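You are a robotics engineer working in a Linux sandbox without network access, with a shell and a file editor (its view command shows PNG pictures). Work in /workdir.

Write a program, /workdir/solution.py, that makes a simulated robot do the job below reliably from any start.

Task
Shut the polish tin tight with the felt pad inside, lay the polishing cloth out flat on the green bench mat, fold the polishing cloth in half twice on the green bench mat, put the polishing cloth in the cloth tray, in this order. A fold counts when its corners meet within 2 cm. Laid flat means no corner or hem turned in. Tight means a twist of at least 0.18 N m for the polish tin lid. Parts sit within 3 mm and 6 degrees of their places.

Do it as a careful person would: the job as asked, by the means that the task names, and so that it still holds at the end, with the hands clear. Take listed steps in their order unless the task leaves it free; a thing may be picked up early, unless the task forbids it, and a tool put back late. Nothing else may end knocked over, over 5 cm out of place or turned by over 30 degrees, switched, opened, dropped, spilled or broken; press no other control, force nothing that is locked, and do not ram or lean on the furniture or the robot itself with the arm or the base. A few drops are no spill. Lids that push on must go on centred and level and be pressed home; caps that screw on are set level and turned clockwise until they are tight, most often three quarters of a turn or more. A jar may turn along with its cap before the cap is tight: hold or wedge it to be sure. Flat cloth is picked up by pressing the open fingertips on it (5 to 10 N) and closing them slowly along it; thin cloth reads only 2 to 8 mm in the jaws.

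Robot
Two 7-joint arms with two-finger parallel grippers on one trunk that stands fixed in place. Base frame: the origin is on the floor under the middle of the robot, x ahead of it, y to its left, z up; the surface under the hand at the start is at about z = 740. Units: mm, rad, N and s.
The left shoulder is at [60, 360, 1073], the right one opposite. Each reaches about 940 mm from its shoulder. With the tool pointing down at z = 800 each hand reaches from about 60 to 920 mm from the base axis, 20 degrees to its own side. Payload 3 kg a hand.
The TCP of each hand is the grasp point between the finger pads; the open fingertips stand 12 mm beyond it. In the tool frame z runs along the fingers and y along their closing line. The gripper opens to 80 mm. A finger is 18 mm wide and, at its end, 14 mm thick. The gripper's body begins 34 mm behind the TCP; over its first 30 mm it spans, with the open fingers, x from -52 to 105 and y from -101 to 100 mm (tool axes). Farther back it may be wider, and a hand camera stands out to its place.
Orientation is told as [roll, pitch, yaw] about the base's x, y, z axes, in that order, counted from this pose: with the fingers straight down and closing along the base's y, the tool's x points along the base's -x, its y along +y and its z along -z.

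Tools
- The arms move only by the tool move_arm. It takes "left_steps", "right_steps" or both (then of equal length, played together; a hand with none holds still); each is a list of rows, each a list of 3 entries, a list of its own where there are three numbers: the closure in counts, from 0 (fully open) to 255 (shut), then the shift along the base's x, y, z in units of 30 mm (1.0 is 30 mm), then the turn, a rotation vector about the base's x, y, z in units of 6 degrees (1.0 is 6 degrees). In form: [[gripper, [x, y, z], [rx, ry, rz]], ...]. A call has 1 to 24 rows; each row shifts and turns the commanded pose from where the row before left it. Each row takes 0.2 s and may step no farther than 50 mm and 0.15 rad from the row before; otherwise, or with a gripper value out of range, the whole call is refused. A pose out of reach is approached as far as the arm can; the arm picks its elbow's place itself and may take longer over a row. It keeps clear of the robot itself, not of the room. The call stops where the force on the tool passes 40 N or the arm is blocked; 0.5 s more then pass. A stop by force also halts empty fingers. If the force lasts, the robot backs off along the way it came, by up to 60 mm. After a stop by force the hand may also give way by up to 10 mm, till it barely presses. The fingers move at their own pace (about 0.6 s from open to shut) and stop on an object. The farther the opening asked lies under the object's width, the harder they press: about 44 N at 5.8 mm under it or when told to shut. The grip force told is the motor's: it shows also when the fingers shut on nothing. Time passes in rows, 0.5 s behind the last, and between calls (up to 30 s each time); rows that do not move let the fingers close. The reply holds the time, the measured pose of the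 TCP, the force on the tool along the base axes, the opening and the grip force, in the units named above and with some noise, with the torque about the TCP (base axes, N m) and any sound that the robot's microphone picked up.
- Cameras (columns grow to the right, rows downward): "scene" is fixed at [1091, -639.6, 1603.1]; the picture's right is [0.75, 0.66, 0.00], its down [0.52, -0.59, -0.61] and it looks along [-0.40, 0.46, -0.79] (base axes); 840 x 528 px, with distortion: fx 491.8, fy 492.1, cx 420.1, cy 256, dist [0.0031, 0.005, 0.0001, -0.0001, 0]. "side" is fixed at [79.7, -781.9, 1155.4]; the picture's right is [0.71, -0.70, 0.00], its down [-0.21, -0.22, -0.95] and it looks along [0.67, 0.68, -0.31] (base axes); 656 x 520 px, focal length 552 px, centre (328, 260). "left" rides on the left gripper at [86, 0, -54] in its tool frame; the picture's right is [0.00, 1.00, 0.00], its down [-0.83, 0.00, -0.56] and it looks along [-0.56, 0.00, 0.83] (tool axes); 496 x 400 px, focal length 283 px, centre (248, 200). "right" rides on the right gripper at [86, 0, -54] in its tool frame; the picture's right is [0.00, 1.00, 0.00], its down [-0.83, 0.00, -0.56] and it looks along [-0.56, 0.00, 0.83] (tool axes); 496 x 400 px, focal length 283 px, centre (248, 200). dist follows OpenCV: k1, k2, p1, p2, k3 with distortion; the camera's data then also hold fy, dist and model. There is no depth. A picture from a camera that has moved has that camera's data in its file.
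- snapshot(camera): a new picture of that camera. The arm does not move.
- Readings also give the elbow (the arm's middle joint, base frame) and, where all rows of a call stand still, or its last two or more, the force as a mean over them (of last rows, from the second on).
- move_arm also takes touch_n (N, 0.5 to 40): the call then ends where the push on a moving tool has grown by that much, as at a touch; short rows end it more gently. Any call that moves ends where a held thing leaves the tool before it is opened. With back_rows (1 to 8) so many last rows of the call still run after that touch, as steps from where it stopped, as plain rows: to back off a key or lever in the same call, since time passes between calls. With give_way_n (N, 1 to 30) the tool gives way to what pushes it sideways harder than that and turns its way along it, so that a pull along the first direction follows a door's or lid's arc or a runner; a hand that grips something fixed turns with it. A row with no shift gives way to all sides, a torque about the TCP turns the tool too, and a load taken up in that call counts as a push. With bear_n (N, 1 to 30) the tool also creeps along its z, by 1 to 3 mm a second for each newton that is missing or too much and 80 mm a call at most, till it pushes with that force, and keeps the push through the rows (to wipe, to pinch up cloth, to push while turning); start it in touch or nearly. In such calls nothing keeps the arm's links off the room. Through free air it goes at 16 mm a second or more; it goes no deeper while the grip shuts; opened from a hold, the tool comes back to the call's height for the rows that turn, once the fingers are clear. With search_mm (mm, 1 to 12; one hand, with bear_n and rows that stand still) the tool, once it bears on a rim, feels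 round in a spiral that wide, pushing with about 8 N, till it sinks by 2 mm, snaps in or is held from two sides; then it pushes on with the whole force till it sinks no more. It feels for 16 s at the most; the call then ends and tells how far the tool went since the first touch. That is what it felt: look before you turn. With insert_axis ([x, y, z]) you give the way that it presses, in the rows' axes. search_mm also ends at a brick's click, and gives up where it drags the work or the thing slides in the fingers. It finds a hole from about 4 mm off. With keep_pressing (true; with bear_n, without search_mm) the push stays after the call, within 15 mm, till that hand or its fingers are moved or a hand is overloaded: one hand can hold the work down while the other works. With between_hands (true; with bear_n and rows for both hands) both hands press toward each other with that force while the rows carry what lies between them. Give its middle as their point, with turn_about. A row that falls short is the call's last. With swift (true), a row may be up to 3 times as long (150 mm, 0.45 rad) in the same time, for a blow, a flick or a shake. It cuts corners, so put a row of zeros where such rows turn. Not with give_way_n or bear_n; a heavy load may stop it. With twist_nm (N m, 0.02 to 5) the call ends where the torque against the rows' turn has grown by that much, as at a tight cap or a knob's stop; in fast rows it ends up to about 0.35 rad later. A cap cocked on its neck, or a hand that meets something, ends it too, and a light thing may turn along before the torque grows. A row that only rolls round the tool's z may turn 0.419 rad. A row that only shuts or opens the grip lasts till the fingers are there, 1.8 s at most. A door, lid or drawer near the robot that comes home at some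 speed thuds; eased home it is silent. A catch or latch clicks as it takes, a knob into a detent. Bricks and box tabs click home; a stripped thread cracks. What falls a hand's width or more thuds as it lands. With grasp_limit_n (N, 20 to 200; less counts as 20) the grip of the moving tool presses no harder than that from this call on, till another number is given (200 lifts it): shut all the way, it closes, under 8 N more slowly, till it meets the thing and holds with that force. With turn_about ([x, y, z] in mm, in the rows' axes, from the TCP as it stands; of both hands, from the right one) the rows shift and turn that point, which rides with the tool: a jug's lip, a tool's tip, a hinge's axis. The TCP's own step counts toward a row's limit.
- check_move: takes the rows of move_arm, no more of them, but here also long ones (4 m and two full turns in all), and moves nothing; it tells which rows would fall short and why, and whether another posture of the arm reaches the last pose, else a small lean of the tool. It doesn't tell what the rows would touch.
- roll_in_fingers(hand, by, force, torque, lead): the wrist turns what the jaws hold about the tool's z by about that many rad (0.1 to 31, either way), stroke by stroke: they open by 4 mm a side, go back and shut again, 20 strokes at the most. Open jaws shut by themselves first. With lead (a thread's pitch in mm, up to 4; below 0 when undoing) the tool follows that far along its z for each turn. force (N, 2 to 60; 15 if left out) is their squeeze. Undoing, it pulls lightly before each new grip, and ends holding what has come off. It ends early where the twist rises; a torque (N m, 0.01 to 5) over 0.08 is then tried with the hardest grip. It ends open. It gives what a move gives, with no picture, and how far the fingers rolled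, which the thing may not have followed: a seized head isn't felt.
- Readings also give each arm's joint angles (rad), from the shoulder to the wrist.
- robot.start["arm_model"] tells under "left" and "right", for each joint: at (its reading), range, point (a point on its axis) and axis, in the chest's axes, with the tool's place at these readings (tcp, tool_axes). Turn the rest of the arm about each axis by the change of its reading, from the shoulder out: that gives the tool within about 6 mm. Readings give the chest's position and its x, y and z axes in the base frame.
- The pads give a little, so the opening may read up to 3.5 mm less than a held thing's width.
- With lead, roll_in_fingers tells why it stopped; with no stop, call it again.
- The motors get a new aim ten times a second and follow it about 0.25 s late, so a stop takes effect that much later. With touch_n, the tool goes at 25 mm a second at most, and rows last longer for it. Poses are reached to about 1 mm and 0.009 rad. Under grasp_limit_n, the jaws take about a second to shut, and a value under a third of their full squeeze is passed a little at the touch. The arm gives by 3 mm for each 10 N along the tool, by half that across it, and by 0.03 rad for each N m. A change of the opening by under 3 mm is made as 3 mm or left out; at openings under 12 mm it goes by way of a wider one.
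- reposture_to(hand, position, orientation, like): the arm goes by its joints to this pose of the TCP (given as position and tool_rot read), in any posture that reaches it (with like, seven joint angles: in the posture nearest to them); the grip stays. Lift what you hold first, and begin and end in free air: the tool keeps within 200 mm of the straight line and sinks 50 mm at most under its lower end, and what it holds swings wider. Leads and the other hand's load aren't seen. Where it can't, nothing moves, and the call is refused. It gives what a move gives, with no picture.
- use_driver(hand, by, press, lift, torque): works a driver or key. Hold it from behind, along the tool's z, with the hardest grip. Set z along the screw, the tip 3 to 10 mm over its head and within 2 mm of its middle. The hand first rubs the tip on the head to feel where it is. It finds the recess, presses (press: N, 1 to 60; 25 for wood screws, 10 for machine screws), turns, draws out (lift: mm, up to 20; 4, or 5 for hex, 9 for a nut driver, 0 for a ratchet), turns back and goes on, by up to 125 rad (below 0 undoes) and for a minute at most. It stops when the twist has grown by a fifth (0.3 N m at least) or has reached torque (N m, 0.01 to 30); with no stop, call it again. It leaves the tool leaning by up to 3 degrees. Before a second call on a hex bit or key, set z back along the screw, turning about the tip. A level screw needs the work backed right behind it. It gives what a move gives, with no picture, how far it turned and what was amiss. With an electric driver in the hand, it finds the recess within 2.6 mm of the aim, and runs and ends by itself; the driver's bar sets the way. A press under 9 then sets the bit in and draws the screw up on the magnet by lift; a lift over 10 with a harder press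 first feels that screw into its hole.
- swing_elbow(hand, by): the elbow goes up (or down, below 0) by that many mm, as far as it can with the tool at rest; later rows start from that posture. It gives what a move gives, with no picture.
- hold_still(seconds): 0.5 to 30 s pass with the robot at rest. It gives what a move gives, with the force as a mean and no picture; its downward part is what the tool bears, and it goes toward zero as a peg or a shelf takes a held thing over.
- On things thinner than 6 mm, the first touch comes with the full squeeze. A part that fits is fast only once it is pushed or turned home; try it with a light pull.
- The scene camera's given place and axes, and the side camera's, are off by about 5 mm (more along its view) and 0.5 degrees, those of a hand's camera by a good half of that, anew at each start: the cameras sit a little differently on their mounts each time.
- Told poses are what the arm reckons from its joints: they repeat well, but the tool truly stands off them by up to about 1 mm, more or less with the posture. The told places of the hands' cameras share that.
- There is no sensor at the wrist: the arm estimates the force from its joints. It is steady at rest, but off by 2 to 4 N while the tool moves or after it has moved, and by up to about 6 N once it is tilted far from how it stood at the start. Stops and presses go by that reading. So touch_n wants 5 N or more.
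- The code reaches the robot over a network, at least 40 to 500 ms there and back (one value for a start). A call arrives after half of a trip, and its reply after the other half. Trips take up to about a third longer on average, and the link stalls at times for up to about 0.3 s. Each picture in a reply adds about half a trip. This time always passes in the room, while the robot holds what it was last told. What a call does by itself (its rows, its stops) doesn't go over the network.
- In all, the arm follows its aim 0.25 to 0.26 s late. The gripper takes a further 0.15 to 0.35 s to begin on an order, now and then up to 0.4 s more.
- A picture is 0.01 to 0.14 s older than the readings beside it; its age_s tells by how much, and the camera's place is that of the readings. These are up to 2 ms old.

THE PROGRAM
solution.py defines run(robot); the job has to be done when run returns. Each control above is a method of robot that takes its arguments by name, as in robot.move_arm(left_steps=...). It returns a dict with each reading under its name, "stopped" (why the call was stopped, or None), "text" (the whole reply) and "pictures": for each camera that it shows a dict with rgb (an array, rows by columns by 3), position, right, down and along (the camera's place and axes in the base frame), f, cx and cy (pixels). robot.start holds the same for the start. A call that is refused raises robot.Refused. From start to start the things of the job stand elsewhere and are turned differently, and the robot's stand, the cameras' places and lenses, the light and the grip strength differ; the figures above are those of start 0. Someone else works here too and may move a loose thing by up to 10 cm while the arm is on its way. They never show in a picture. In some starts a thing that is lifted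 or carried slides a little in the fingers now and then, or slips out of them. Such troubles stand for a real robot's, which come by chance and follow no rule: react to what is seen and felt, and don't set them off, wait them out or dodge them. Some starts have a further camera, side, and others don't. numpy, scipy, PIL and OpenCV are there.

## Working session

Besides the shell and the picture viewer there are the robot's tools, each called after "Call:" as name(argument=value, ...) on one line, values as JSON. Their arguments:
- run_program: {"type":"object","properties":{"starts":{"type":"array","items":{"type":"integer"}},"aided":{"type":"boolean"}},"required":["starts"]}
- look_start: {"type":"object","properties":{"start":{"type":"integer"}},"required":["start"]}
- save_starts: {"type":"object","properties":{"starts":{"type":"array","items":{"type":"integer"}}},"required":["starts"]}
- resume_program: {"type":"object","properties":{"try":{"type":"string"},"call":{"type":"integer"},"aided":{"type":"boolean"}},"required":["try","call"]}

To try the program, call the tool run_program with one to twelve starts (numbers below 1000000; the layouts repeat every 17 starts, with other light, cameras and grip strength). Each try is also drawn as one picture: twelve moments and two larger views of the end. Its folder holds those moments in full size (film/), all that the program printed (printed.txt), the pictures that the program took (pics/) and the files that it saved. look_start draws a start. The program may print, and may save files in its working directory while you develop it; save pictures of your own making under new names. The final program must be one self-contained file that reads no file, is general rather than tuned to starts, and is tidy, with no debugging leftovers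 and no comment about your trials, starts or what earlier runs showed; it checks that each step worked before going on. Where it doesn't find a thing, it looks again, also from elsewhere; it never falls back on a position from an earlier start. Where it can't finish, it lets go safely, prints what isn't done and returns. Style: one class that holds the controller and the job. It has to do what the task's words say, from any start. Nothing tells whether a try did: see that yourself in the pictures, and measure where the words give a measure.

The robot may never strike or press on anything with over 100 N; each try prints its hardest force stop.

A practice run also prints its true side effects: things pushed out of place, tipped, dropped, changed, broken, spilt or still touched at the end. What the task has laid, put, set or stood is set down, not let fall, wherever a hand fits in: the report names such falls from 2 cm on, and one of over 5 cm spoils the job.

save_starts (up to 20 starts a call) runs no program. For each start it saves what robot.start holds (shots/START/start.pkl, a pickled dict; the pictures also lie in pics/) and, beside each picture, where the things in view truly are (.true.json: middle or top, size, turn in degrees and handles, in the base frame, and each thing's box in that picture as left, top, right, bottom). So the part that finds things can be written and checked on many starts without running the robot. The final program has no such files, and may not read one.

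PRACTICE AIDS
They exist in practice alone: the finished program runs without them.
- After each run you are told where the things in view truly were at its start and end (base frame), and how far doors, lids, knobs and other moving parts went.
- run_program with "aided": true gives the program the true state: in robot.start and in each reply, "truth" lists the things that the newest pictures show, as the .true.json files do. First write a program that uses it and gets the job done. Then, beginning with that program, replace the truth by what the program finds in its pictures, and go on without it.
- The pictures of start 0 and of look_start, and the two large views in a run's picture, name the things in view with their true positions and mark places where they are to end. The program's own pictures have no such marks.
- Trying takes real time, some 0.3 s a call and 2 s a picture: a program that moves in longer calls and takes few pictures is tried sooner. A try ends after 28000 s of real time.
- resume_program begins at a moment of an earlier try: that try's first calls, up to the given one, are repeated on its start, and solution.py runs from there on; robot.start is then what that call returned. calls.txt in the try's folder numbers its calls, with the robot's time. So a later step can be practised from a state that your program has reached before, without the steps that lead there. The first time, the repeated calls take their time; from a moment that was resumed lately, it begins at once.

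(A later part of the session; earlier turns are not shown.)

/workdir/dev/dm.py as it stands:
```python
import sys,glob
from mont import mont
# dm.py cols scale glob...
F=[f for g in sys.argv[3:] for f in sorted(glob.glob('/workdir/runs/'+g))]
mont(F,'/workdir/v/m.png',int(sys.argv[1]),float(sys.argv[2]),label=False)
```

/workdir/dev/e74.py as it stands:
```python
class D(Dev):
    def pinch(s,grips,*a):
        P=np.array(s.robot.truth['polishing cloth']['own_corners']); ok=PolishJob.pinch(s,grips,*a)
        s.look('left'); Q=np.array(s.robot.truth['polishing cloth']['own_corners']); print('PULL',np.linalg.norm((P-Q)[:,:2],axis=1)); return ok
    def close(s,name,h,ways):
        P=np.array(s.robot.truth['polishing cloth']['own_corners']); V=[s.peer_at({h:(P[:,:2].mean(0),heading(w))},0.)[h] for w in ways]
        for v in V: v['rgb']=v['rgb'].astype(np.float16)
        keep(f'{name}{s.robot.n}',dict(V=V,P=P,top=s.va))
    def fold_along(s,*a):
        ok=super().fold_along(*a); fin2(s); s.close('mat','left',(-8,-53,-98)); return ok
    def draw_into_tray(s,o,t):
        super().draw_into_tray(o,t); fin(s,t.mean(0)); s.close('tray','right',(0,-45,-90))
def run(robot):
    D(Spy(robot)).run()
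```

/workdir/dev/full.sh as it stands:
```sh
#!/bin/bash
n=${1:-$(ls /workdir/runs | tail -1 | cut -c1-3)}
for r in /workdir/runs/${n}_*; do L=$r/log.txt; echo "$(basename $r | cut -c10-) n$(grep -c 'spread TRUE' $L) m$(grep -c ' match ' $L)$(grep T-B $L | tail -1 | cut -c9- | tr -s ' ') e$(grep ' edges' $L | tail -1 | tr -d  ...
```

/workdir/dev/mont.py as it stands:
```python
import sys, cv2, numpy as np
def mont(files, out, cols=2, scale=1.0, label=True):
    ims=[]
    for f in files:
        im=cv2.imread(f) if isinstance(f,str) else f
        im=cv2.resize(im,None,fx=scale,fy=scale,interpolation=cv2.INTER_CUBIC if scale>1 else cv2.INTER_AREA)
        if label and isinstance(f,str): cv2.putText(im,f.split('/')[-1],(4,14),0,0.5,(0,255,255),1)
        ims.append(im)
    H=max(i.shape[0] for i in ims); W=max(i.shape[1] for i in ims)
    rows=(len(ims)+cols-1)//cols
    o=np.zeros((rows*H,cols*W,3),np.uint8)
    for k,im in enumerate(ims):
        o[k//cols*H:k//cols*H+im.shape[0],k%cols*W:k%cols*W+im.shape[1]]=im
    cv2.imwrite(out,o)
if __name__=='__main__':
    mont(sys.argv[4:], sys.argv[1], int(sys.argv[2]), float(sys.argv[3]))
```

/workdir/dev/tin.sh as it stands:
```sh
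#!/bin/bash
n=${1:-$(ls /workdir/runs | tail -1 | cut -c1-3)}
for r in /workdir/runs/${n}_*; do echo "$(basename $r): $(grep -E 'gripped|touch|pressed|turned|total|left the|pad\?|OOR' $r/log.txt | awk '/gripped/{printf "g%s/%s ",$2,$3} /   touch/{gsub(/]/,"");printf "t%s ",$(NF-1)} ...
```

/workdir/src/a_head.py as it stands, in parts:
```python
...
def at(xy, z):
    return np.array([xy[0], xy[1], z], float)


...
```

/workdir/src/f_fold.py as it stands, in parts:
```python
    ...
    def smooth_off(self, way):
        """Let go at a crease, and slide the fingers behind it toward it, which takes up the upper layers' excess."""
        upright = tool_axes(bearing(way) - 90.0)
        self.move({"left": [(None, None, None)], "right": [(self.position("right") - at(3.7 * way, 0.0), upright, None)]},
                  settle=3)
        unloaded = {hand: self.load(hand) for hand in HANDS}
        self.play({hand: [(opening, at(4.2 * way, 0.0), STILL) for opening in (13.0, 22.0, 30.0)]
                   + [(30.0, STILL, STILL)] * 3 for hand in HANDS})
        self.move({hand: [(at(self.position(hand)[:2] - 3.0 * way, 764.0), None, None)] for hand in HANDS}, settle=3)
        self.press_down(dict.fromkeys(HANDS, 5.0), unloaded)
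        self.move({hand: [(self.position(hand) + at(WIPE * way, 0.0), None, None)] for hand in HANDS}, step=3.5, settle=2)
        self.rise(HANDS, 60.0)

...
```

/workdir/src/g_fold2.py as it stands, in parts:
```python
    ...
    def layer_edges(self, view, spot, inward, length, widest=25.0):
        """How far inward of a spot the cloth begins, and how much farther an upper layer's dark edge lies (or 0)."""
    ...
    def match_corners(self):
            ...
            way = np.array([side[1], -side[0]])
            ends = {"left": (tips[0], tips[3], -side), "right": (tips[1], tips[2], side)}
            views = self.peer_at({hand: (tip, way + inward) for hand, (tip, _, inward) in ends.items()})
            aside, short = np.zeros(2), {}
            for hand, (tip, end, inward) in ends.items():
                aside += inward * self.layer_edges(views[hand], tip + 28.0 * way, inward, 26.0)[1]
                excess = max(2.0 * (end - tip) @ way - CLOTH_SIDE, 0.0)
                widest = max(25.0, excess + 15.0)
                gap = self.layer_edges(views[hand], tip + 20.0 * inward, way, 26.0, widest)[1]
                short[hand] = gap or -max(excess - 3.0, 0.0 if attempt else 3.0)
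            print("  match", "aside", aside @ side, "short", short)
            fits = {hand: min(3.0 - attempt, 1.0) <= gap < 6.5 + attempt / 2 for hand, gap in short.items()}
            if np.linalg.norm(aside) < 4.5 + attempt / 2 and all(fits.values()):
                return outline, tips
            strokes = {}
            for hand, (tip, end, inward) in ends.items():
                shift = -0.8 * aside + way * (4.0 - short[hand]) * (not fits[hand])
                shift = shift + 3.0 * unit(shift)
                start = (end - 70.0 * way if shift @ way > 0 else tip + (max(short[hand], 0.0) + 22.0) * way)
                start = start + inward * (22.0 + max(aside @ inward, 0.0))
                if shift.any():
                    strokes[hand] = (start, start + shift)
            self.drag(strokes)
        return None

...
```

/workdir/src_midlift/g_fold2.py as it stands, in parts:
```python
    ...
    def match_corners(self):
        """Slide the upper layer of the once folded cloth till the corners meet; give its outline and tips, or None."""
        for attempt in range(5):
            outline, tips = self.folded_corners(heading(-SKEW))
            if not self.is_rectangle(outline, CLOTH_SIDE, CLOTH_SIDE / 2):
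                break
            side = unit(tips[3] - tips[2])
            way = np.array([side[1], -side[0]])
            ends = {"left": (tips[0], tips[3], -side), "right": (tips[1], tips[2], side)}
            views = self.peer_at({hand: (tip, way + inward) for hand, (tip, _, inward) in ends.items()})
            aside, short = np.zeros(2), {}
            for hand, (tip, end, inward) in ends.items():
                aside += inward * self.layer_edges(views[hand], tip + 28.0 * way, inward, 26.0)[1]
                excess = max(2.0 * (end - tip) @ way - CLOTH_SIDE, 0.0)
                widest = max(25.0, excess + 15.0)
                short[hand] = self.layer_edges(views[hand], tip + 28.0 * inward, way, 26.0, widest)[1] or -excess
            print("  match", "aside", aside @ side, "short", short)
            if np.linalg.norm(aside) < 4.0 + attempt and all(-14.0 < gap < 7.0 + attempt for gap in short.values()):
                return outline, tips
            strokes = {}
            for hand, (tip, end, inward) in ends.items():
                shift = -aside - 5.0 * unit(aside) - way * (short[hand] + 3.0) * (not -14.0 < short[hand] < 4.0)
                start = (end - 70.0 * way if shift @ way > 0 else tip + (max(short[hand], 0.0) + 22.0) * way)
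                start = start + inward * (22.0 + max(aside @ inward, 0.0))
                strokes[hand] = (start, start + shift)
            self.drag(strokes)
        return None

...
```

```bash
cd /workdir; dev/full.sh; dev/tin.sh
```

```text
70 n9 m5 [1.9 0.6] [1. 0.3] e20,22 st0 w 7.2  [16.6 35.8 19.4 16.2] A(-2,-3) B(8,-0) C(-5,2) D(-1,1) max 12.8|A(-4,-9) B(4,3) C(-4,4) D(4,3) max 15.1| r4.8  0slip 
71 n13 m2 [3.2 3.1] [1.3 2.5] e20,22 st0 w 3.8 8.2  [17. 20.5 18.2 14.3] A(-11,1) B(14,-0) C(4,-1) D(-7,0) max 25.7|A(-13,-0) B(13,-1) C(6,-0) D(-6,2) max 26.6| r7.0  0slip 
72 n16 m2 [2.5 1.9] [ 3.2 -0. ] e19,22 st0 w 4.5 9.0  [15.6 27.2 15.8 16.1] A(10,10) B(-5,-24) C(-3,7) D(-2,7) max 37.9|A(13,-7) B(-13,-10) C(-1,12) D(2,5) max 30.8|A(12,-9) B(-13,-12) C(-1,17) D(2,4) max 31.4| r11.2 r6.4  0slip 
73 n12 m5 [-0.6 1.9] [-0.9 2.9] e18,20 st0 w 4.4 8.5  [19.2 16.6 17.1 18.6] A(-6,4) B(0,-7) C(4,-1) D(2,4) max 13.9|A(-4,1) B(-2,-4) C(4,0) D(3,3) max 8.8| r3.3  0slip 
74 n13 m5 [0. 0.] [ 4.4 -0.7] e20,22 st0 w 4.2 2.2  [17.8 18.6 19. 21.2] A(-3,4) B(10,-6) C(1,4) D(-8,-2) max 18.3|A(1,3) B(0,-7) C(-4,2) D(3,2) max 11.4|A(2,1) B(-1,-6) C(-5,3) D(3,2) max 9.7| r10.9 r4.8  0slip 
75 n23 m4 [-1.3 0.6] [ 0.6 -1.9] e20,24 st0 w 5.5 6.6  [17.5 17.7 19.2 20.6] A(-9,1) B(7,-5) C(5,4) D(-3,1) max 17.5|A(-8,-12) B(6,2) C(5,6) D(-3,4) max 22.9|A(-9,-11) B(6,1) C(5,6) D(-3,5) max 22.1|A(-9,-11) B(6,1) C(4,5) D(-1,5) max 20.7| r12.3 r6.4 r10.7  0slip 
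76 n9 m5 [-1.9 -0.6] [ 2.2 -0.3] e20,23 st0 w 3.3 2.9  [13.9 28.9 17.1 15.7] A(-11,3) B(7,-3) C(12,-1) D(-8,0) max 23.1|A(-13,1) B(7,-2) C(12,-0) D(-6,0) max 25.5| r6.8  0slip 
77 n11 m5 [-0.6 1.9] [ 0.6 -1.9] e19,21 st0 w 4.1 1.9  [18.4 30.8 15.3 20. ] A(-7,3) B(15,0) C(-1,-3) D(-7,0) max 23.2|A(-8,-1) B(8,2) C(0,-1) D(-0,0) max 16.8| r3.2  0slip 
78 n10 m5 [-1.3 0.6] [-0.3 1. ] e18,20 st0 w 2.2 8.0  [18.4 14.1 16.2 19.8] A(6,5) B(-0,-6) C(-1,3) D(-5,-1) max 13.7|A(11,-3) B(-6,-4) C(-6,6) D(1,0) max 19.0| r10.2  0slip 
79 n12 m5 [-1. -0.3] [ 3.8 -1.9] e18,21 st0 w 3.6 7.7  [18. 23. 16.5 21. ] A(6,5) B(0,-7) C(-1,1) D(-6,1) max 14.0|A(4,0) B(0,-1) C(0,-0) D(-5,1) max 9.4| r4.1  0slip 
80 n19 m2 [1.9 3.8] [3.8 1.2] e21,23 st0 w 3.4 2.4  [17.7 17.7 19. 16.1] A(-9,2) B(10,-1) C(-2,-0) D(1,-1) max 19.6|A(-8,-1) B(8,1) C(-0,-1) D(0,1) max 17.7| r4.8  1slip 
81 n17 m5 [0.6 1.3] [2.9 0.9] e20,21 st0 w 6.2 8.8  [14.2 22.7 16.6 13.4] A(-5,0) B(13,-2) C(-2,1) D(-5,1) max 19.1|A(-5,-16) B(8,2) C(-1,8) D(-2,5) max 24.2| r12.5  1slip 
136_start70: g41.1/0 t791.8 c1.03 g57.0/2 g56.7/0 t790.1 p789.2 r190F r120F r0T r10T r34F r13T r2T r6T =376 
136_start71: g40.5/0 t792.6 c1.05 g57.2/3 g57.0/0 t794.5 p789.4 r189F r120F r72T r15T r5T =399 
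136_start72: g40.3/0 t792.1 c1.05 g57.3/0 t792.2 p786.9 r190F r8T r6T r34F r120F r9T r3T r6T =375 
136_start73: g40.3/8 g40.7/0 t792.7 c1.04 g57.0/9 g57.0/0 t788.5 p788.4 r190F r120F r63T r1T r0T =374 
136_start74: g40.3/0 t792.3 c1.05 g57.0/0 t788.2 p788.3 r189F r120F r77T r1T r3T =390 
136_start75: g40.4/0 t792.3 c1.04 g56.9/1 g57.2/0 t788.1 p788. r191F r120F r63T r3T r2T =377 
136_start76: g40.5/0 t792.1 c1.04 g57.2/0 t791.5 p790.4 p787.4 r191F r120F r75T r2T r6T =394 
136_start77: g40.5/0 t791.9 c1.04 g56.8/5 g57.0/0 t788.2 p788.1 r190F r84T r34F r78T r3T r3T =391 
136_start78: g40.6/0 t791.5 c1.04 g57.0/0 t793.4 p788.6 r190F r120F r71T r3T r1T =385 
136_start79: g40.6/1 g40.8/0 t792.6 c1.04 g56.9/9 g57.1/0 t788.2 p788.1 r209F r120F r82T r0T r19T =430 
136_start80: g40.5/0 SLIP g40.5/0 t792.4 c1.05 g57.1/8 g57.1/0 t794.6 p792.7 p789.3 r190F r120F r71T r4T r15T =400 
136_start81: g40.2/5 g40.5/0 SLIP t806.1 c1.21 g40.5/0 t792.3 c1.05 g57.2/2 g57.0/0 t794.2 p791.8 p789.1 r193F r120F r120F r2T r9T r4T =446 
```

```bash
cd /workdir; dev/full.sh 119 | cut -c1-150; for r in runs/136_*; do echo $(basename $r) $(grep HANG $r/log.txt | tail -1 | cut -c13-) $(grep MID $r/log.txt | awk '{printf "%.1f %.1f",$3,$4}') $(grep -A1 "lack" $r/log.txt | grep -B1 "pinched" | tail -2 | head -1); done; cd dev; python dm.py 6 1.0 '136_*/d*fold2.png' 
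```

```text
55 n13 m3 [-10.4 2.9] [-3.1 3.2] e14,16 st0 w 3.9 5.1  [13.4 19.3 18.7 14.1] A(-4,5) B(-6,-8) C(3,-0) D(7,3) max 17.3|A(-0,2) B(-8,-8) C(-1,2) D(10,3)
56 n13 m4 [-8.9 -5. ] [-1.9 -3.8] e14,18 st0 w 3.2 7.8  [16.1 17. 13.9 21.9] A(-4,5) B(-3,-10) C(3,-4) D(4,8) max 19.5|A(-8,-5) B(-1,-4) C(6,1) D(4,8)
57 n11 m2 [-7.6 -2.5] [-7.6 -2.5] e12,16 st0 w 6.2 9.9  [21.2 13.6 9.5 21.9] A(-11,6) B(-6,-11) C(16,-2) D(1,7) max 28.2|A(-12,4) B(-6,-9) C(17,-0) D(
58 n7 m3 [-6.3 3.2] [-5.7 4.5] e14,17 st0 w 6.0 2.0  [13.5 17.5 20.6 19.1] A(-7,5) B(-5,-10) C(8,-3) D(4,7) max 18.7|A(-9,3) B(-4,-10) C(7,-1) D(5,7) 
59 n7 m3 [-7.6 3.9] [-7.3 2.9] e12,15 st0 w 3.8 7.6  [17. 17.3 20. 17.2] A(-3,7) B(-3,-10) C(5,-4) D(1,7) max 17.2|A(-2,4) B(-7,-4) C(3,-3) D(6,4) max
60 n15 m2 [-2.9 -0.9] [-4.4 -2.5] e12,16 st0 w 4.4 7.5  [17.7 16.2 15. 20.6] A(-7,4) B(-3,-6) C(7,-1) D(3,3) max 16.2|A(-9,-0) B(-2,-6) C(7,1) D(3,5) 
61 n12 m2 [-3.5 -2.2] [-3.8 -1.2] e14,17 st0 w 4.8 5.8  [16.4 16.1 14.6 18.4] A(-7,4) B(0,-7) C(9,-1) D(-2,4) max 16.8|A(-12,-10) B(1,2) C(10,5) D(2,4
62 n7 m2 [-3.2 0. ] [-8.9 -1.8] e14,18 st0 w 5.7 8.8  [17. 16.2 15. 18.4] A(-7,5) B(-4,-7) C(7,-3) D(4,5) max 16.9|A(-8,1) B(-3,-6) C(7,-0) D(4,5) max
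63 n10 m2 [-8.9 -1.8] [-5.4 -2.8] e12,15 st0 w 4.3 8.6  [19.1 16.5 16. 21.9] A(-1,3) B(-6,-7) C(4,-1) D(3,5) max 15.8|A(-1,-8) B(-10,-4) C(1,4) D(9,8)
64 n11 m2 [-3.8 -1.2] [-4.8 -1.5] e14,17 st1 w 4.7 7.0  [16.4 15.2 15. 20. ] A(-2,6) B(-5,-8) C(4,-3) D(2,6) max 15.9|A(-5,0) B(-3,-5) C(6,2) D(3,2) m
65 n0 m0 e st0 w    0slip Stopped: the lid is not found. Not done: shut the polish tin over the felt pad; lay the cloth out flat; fold the cloth twice
66 n10 m2 [-4.1 -0.3] [-5.7 -1.9] e14,17 st0 w 4.6 6.7  [16.6 15. 13.3 18.6] A(-7,5) B(-4,-6) C(5,-3) D(6,4) max 14.4|A(-7,0) B(-4,-6) C(4,-0) D(6,6) 
136_start70 A(17,28,z38) B(30,4,z33) C(7,10,z29) D(17,26,z34) 0.2 -2.8 lack [0.1] [759.2]
136_start71 A(9,26,z31) B(33,-3,z30) C(15,-2,z29) D(7,2,z29) 0.4 -2.0 lack [-0. -0.3] [760.5 758.2]
136_start72 A(34,9,z33) B(11,-1,z54) C(11,3,z28) D(15,5,z31) 1.2 -2.1 lack [0.3 0.6] [760.2 758.5]
136_start73 A(9,11,z32) B(15,1,z34) C(15,3,z32) D(14,5,z30) -0.5 -3.4 lack [ 1.4 -0.6] [760.8 757.5]
136_start74 A(-4,12,z34) B(4,-11,z37) C(-7,-6,z31) D(-9,4,z34) -0.8 -2.5 lack [1.3 1.3] [760.1 764.5]
136_start75 A(2,27,z36) B(4,-12,z37) C(1,8,z31) D(-3,19,z32) -1.1 -3.5 lack [-1.1 1. ] [760.3 758.1]
136_start76 A(2,15,z31) B(20,-14,z34) C(21,-9,z31) D(5,3,z30) -0.2 -3.3 lack [-0.8 0.7] [760. 758.4]
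136_start77 A(13,21,z33) B(29,-8,z34) C(9,-4,z32) D(8,8,z32) -1.5 -4.8 lack [-0.1 -0.2] [759.9 758.7]
136_start78 A(10,9,z30) B(11,-15,z32) C(8,-12,z33) D(4,6,z32) -0.8 -3.3 lack [0.9 0.2] [759.6 759.2]
136_start79 A(-3,25,z36) B(-3,-14,z38) C(-9,1,z31) D(-9,13,z33) -1.4 -4.0 lack [ 0.2 -0.6] [760.5 757.9]
136_start80 A(5,0,z31) B(10,-10,z33) C(-4,-9,z30) D(2,-7,z33) -0.8 -4.0 lack [-0.1 1.2] [760.5 758.6]
136_start81 A(9,9,z30) B(34,-5,z33) C(19,-4,z28) D(9,1,z27) -0.8 -4.1 lack [-0.3 -0.6] [760.2 758.2]
```

View /workdir/v/m.png

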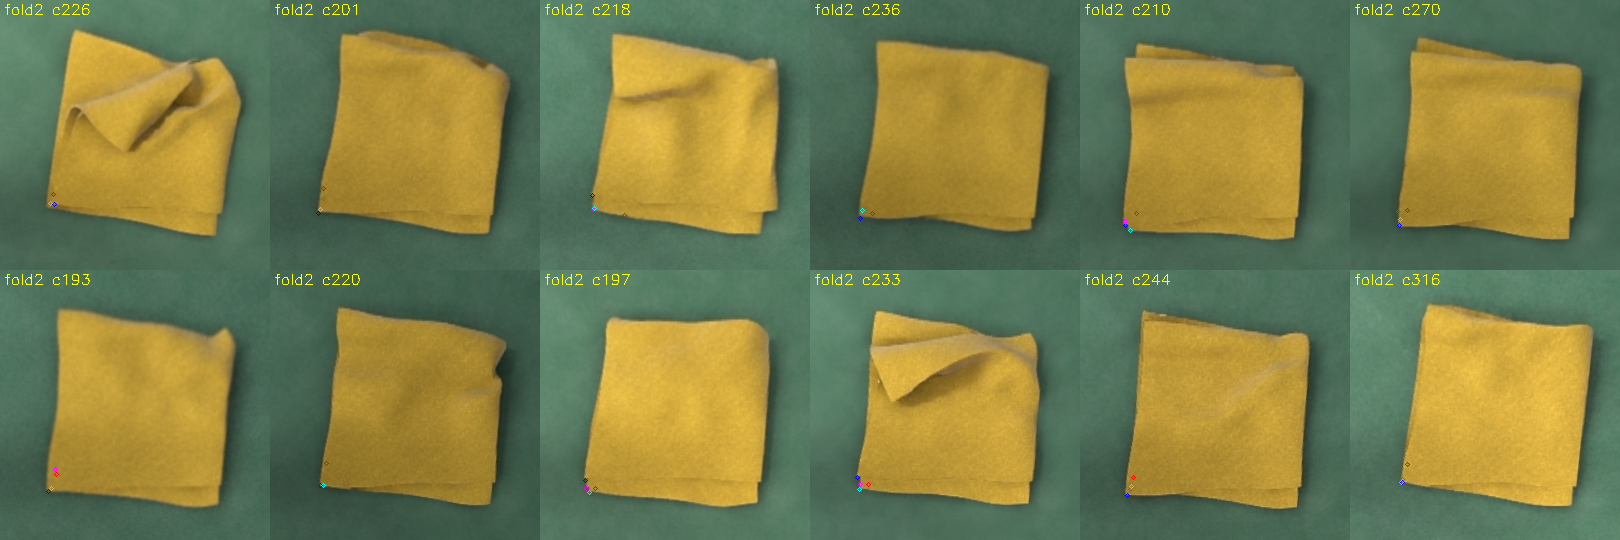

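```bash
cd /workdir; for s in 72 74 75; do sed -n '/FOLD2/,$p' runs/136_start$s/log.txt | grep -v "TRUE\|FOLD2" | cut -c1-150; done; grep -h "stop=" runs/136_*/log.txt | grep -v "torque\|touch" | cut -c1-170; cd dev; python dm.py 6 1.0 '136_*/d*tray.png' 
```

```text
  rect [177.4 183.8] 1.03
  tray [ 646. -533.  881. -298.] spine [ 684.2 -221.9] -93.013519280355
  raked 11.2 [ 741.2 -193.8  759.8]
  rect [177.4 193.4] 1.06
  tray [ 646. -533.  882. -298.] spine [ 761.  -492.7] -96.181525303093
  raked 6.4 [ 820.6 -466.6  762.7]
  rect [179.  194.1] 1.05
  rect [179.4 185.2] 1.04
  tray [ 646. -532.  882. -297.] spine [ 675.3 -206.2] -92.5420822936173
  raked 10.9 [ 733.3 -177.5  761.1]
  rect [175.5 181.1] 1.02
  tray [ 646. -532.  881. -298.] spine [ 765.9 -496.3] -95.81202587527191
  raked 4.8 [ 825.9 -470.4  759.4]
  rect [177.3 179.6] 1.02
  rect [175.7 187.5] 1.04
  tray [ 645. -532.  882. -297.] spine [ 679.2 -211.9] -92.6674778059174
  raked 12.3 [ 736.4 -182.4  759.5]
  rect [177.5 183.6] 1.03
  tray [ 645. -532.  881. -298.] spine [ 762.4 -492.4] -96.53010088871599
  raked 6.4 [ 821.3 -466.2  759.9]
  rect [176.3 186. ] 1.03
  tray [ 645. -525.  885. -284.] spine [ 764.2 -489.8] -97.5725382621684
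  raked 10.7 [ 823.9 -465.2  759.6]
  rect [176.4 185.8] 1.02
  [20] stop=stopped in row 9 (left hand): the force on the tool changed  ('l', [633.5, 241.2, 791.8], [0.8, -0.4, 1.3], 41.1) 
  [51] stop=stopped in row 10 (left hand): the force on the tool changed ('l', [634.4, 241.1, 790.1], [1.1, -1.5, 0.5], 56.7) 
  [106] stop=stopped in row 22 (left hand): the force on the tool passed  ('l', [594.6, 115.3, 756.2], [-1.8, 0.7, 4.9], 0.0) stops so far: 1, the hardest at 40 N
  [20] stop=stopped in row 10 (left hand): the force on the tool changed ('l', [674.7, 212.9, 792.6], [0.0, -0.3, 1.3], 40.5) 
  [36] stop=stopped in row 4 (left hand): the force on the tool changed  ('l', [817.9, 219.7, 759.1], [-0.3, 0.6, 0.3], 57.0) 
  [51] stop=stopped in row 7 (left hand): the force on the tool changed  ('l', [674.7, 213.1, 794.5], [0.4, 0.4, 0.1], 57.0) 
  [20] stop=stopped in row 9 (left hand): the force on the tool changed  ('l', [659.4, 248.2, 792.1], [1.1, 0.2, 1.1], 40.3) 
  [38] stop=stopped in row 8 (left hand): the force on the tool changed  ('l', [659.6, 248.4, 792.2], [0.5, 1.2, -1.0], 57.3) 
  [35] stop=stopped in row 10 (left hand): the force on the tool changed ('l', [724.6, 227.8, 792.7], [-0.2, 0.9, 1.2], 40.3) 
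  [66] stop=stopped in row 10 (left hand): the force on the tool changed ('l', [724.5, 227.7, 788.5], [-1.1, 1.2, 1.6], 57.0) 
  [120] stop=stopped in row 15 (right hand): the force on the tool passed ('l', [893.9, 117.4, 761.0], [-2.3, -0.2, 1.3], 0.0) ('r', [576.9, -195.0, 756.0], [0.5, -0.7, 2
  [20] stop=stopped in row 10 (left hand): the force on the tool changed ('l', [666.6, 235.9, 792.3], [0.2, 0.7, -0.4], 40.3) 
  [38] stop=stopped in row 11 (left hand): the force on the tool changed ('l', [666.0, 235.2, 788.2], [-0.8, 0.7, 0.3], 57.0) 
  [122] stop=stopped in row 8 (left hand): the force on the tool passed i ('l', [584.2, 126.5, 758.1], [-0.7, 1.0, 2.3], 0.0) ('r', [902.4, -188.5, 761.1], [-1.5, 0.8, 0.
  [20] stop=stopped in row 10 (left hand): the force on the tool changed ('l', [676.4, 253.2, 792.3], [-0.9, -0.1, 1.5], 40.4) 
  [51] stop=stopped in row 11 (left hand): the force on the tool changed ('l', [677.8, 253.6, 788.1], [-1.8, -0.1, 2.9], 57.2) 
  [20] stop=stopped in row 11 (left hand): the force on the tool changed ('l', [644.2, 226.6, 792.1], [0.1, 0.1, 2.6], 40.5) 
  [38] stop=stopped in row 9 (left hand): the force on the tool changed  ('l', [645.1, 227.2, 791.5], [0.9, -0.5, 2.4], 57.2) 
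  [20] stop=stopped in row 10 (left hand): the force on the tool changed ('l', [662.8, 234.8, 791.9], [-0.4, -0.5, 2.1], 40.5) 
  [51] stop=stopped in row 10 (left hand): the force on the tool changed ('l', [662.1, 236.2, 788.2], [-0.2, 1.1, -0.7], 57.0) 
  [20] stop=stopped in row 11 (left hand): the force on the tool changed ('l', [640.6, 261.2, 791.5], [-0.9, 1.1, -0.9], 40.6) 
  [38] stop=stopped in row 8 (left hand): the force on the tool changed  ('l', [641.7, 261.1, 793.4], [-0.6, 1.2, -0.6], 57.0) 
  [33] stop=stopped in row 10 (left hand): the force on the tool changed ('l', [746.1, 229.0, 792.6], [0.8, 1.0, 1.9], 40.8) 
  [64] stop=stopped in row 11 (left hand): the force on the tool changed ('l', [746.4, 230.5, 788.2], [1.8, -1.7, 3.4], 57.1) 
  [16] stop=stopped in row 4 (left hand): the held thing left the tool;  ('l', [734.8, 303.7, 805.5], [0.4, 0.6, -1.6], 35.0) 
  [31] stop=stopped in row 11 (left hand): the force on the tool changed ('l', [655.3, 242.2, 792.4], [0.6, -0.4, 1.3], 40.5) 
  [62] stop=stopped in row 8 (left hand): the force on the tool changed  ('l', [655.5, 242.6, 794.6], [1.0, -0.4, -0.8], 56.8) 
  [30] stop=stopped in row 5 (left hand): the held thing left the tool;  ('l', [777.7, 237.1, 822.4], [-0.1, -0.2, 0.4], 17.0) 
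  [43] stop=stopped in row 5 (left hand): the force on the tool changed  ('l', [781.4, 257.0, 764.4], [-0.2, -0.2, 0.4], 60.5) 
  [52] stop=stopped in row 5 (left hand): the force on the tool changed  ('l', [781.1, 256.1, 764.4], [0.3, -0.7, 0.3], 60.5) 
  [61] stop=stopped in row 5 (left hand): the force on the tool changed  ('l', [780.7, 256.0, 764.4], [0.0, -0.7, 1.4], 60.5) 
  [70] stop=stopped in row 5 (left hand): the force on the tool changed  ('l', [780.8, 256.3, 764.2], [-0.1, 0.1, 1.0], 61.8) 
  [85] stop=stopped in row 11 (left hand): the force on the tool changed ('l', [730.3, 238.3, 792.3], [-0.1, -0.8, 1.3], 40.5) 
  [116] stop=stopped in row 7 (left hand): the force on the tool changed  ('l', [730.2, 238.3, 794.2], [0.0, -0.6, -0.2], 57.0) 
  [221] stop=stopped in row 8 (left hand): the force on the tool passed i ('l', [583.7, 121.7, 758.0], [0.4, 0.1, 2.8], 0.0) ('r', [901.0, -191.0, 760.5], [-0.8, -1.4, 1.
```

View /workdir/v/m.png

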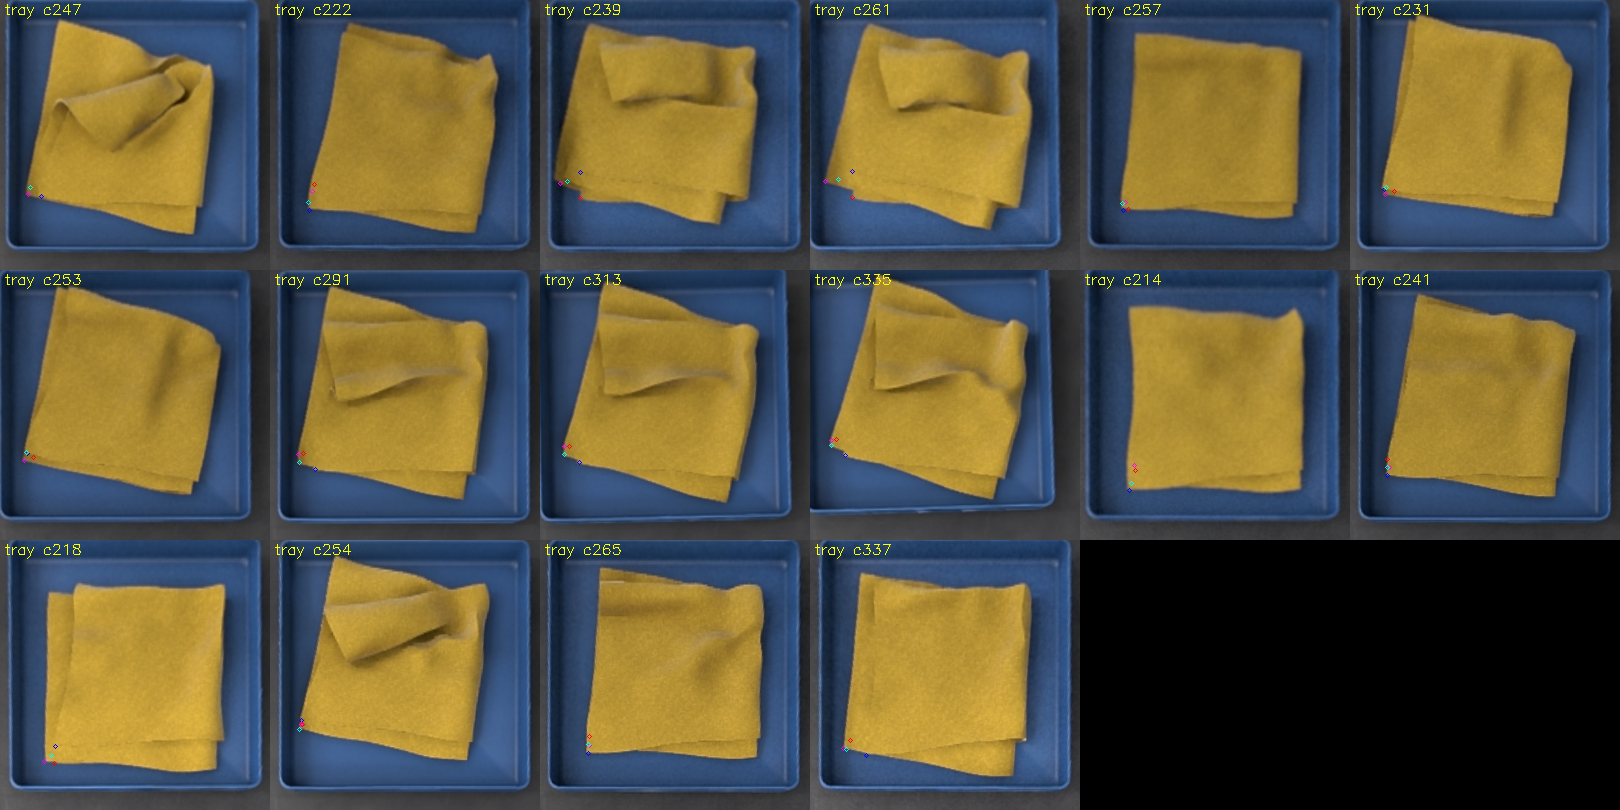

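```bash
cd /workdir; python3 - <<'E'
s=open('src/g_fold2.py').read()
s=s.replace('''                gap = self.layer_edges(views[hand], tip + 20.0 * inward, way, 26.0, widest)[1]
                short[hand] = gap or -max(excess - 3.0, 0.0 if attempt else 3.0)
''','''                short[hand] = self.layer_edges(views[hand], tip + 28.0 * inward, way, 26.0, widest)[1] or -excess
''')
s=s.replace('''            fits = {hand: min(3.0 - attempt, 1.0) <= gap < 6.5 + attempt / 2 for hand, gap in short.items()}
            if np.linalg.norm(aside) < 4.5 + attempt / 2 and all(fits.values()):
''','''            fits = {hand: -12.0 < gap < 1.0 + attempt for hand, gap in short.items()}
            if np.linalg.norm(aside) < 3.5 + attempt / 2 and all(fits.values()):
''')
s=s.replace("way * (4.0 - short[hand]) * (not fits[hand])","way * (short[hand] + 4.0) * (not fits[hand])").replace("-0.8 * aside + way *","-0.85 * aside - way *")
open('src/g_fold2.py','w').write(s)
s=open('src/f_fold.py').read()
s=s.replace("at(WIPE * way, 0.0)","at(WIPE[hand] * way, 0.0)")
open('src/f_fold.py','w').write(s)
E
sed -i 's/WIPE=7\./WIPE=dict(left=7.,right=9.)/' src/a_head.py; sed -n '/def match_corners/,/return None/p' src/g_fold2.py; dev/var.sh e74.py 0 'X=1'
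```

```text
    def match_corners(self):
        """Slide the upper layer of the once folded cloth till the corners meet; give its outline and tips, or None."""
        for attempt in range(7):
            outline, tips = self.folded_corners(heading(-SKEW))
            if not self.is_rectangle(outline, CLOTH_SIDE, CLOTH_SIDE / 2):
                break
            side = unit(tips[3] - tips[2])
            way = np.array([side[1], -side[0]])
            ends = {"left": (tips[0], tips[3], -side), "right": (tips[1], tips[2], side)}
            views = self.peer_at({hand: (tip, way + inward) for hand, (tip, _, inward) in ends.items()})
            aside, short = np.zeros(2), {}
            for hand, (tip, end, inward) in ends.items():
                aside += inward * self.layer_edges(views[hand], tip + 28.0 * way, inward, 26.0)[1]
                excess = max(2.0 * (end - tip) @ way - CLOTH_SIDE, 0.0)
                widest = max(25.0, excess + 15.0)
                short[hand] = self.layer_edges(views[hand], tip + 28.0 * inward, way, 26.0, widest)[1] or -excess
            print("  match", "aside", aside @ side, "short", short)
            fits = {hand: -12.0 < gap < 1.0 + attempt for hand, gap in short.items()}
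            if np.linalg.norm(aside) < 3.5 + attempt / 2 and all(fits.values()):
                return outline, tips
            strokes = {}
            for hand, (tip, end, inward) in ends.items():
                shift = -0.85 * aside - way * (short[hand] + 4.0) * (not fits[hand])
                shift = shift + 3.0 * unit(shift)
                start = (end - 70.0 * way if shift @ way > 0 else tip + (max(short[hand], 0.0) + 22.0) * way)
                start = start + inward * (22.0 + max(aside @ inward, 0.0))
                if shift.any():
                    strokes[hand] = (start, start + shift)
            self.drag(strokes)
        return None
```

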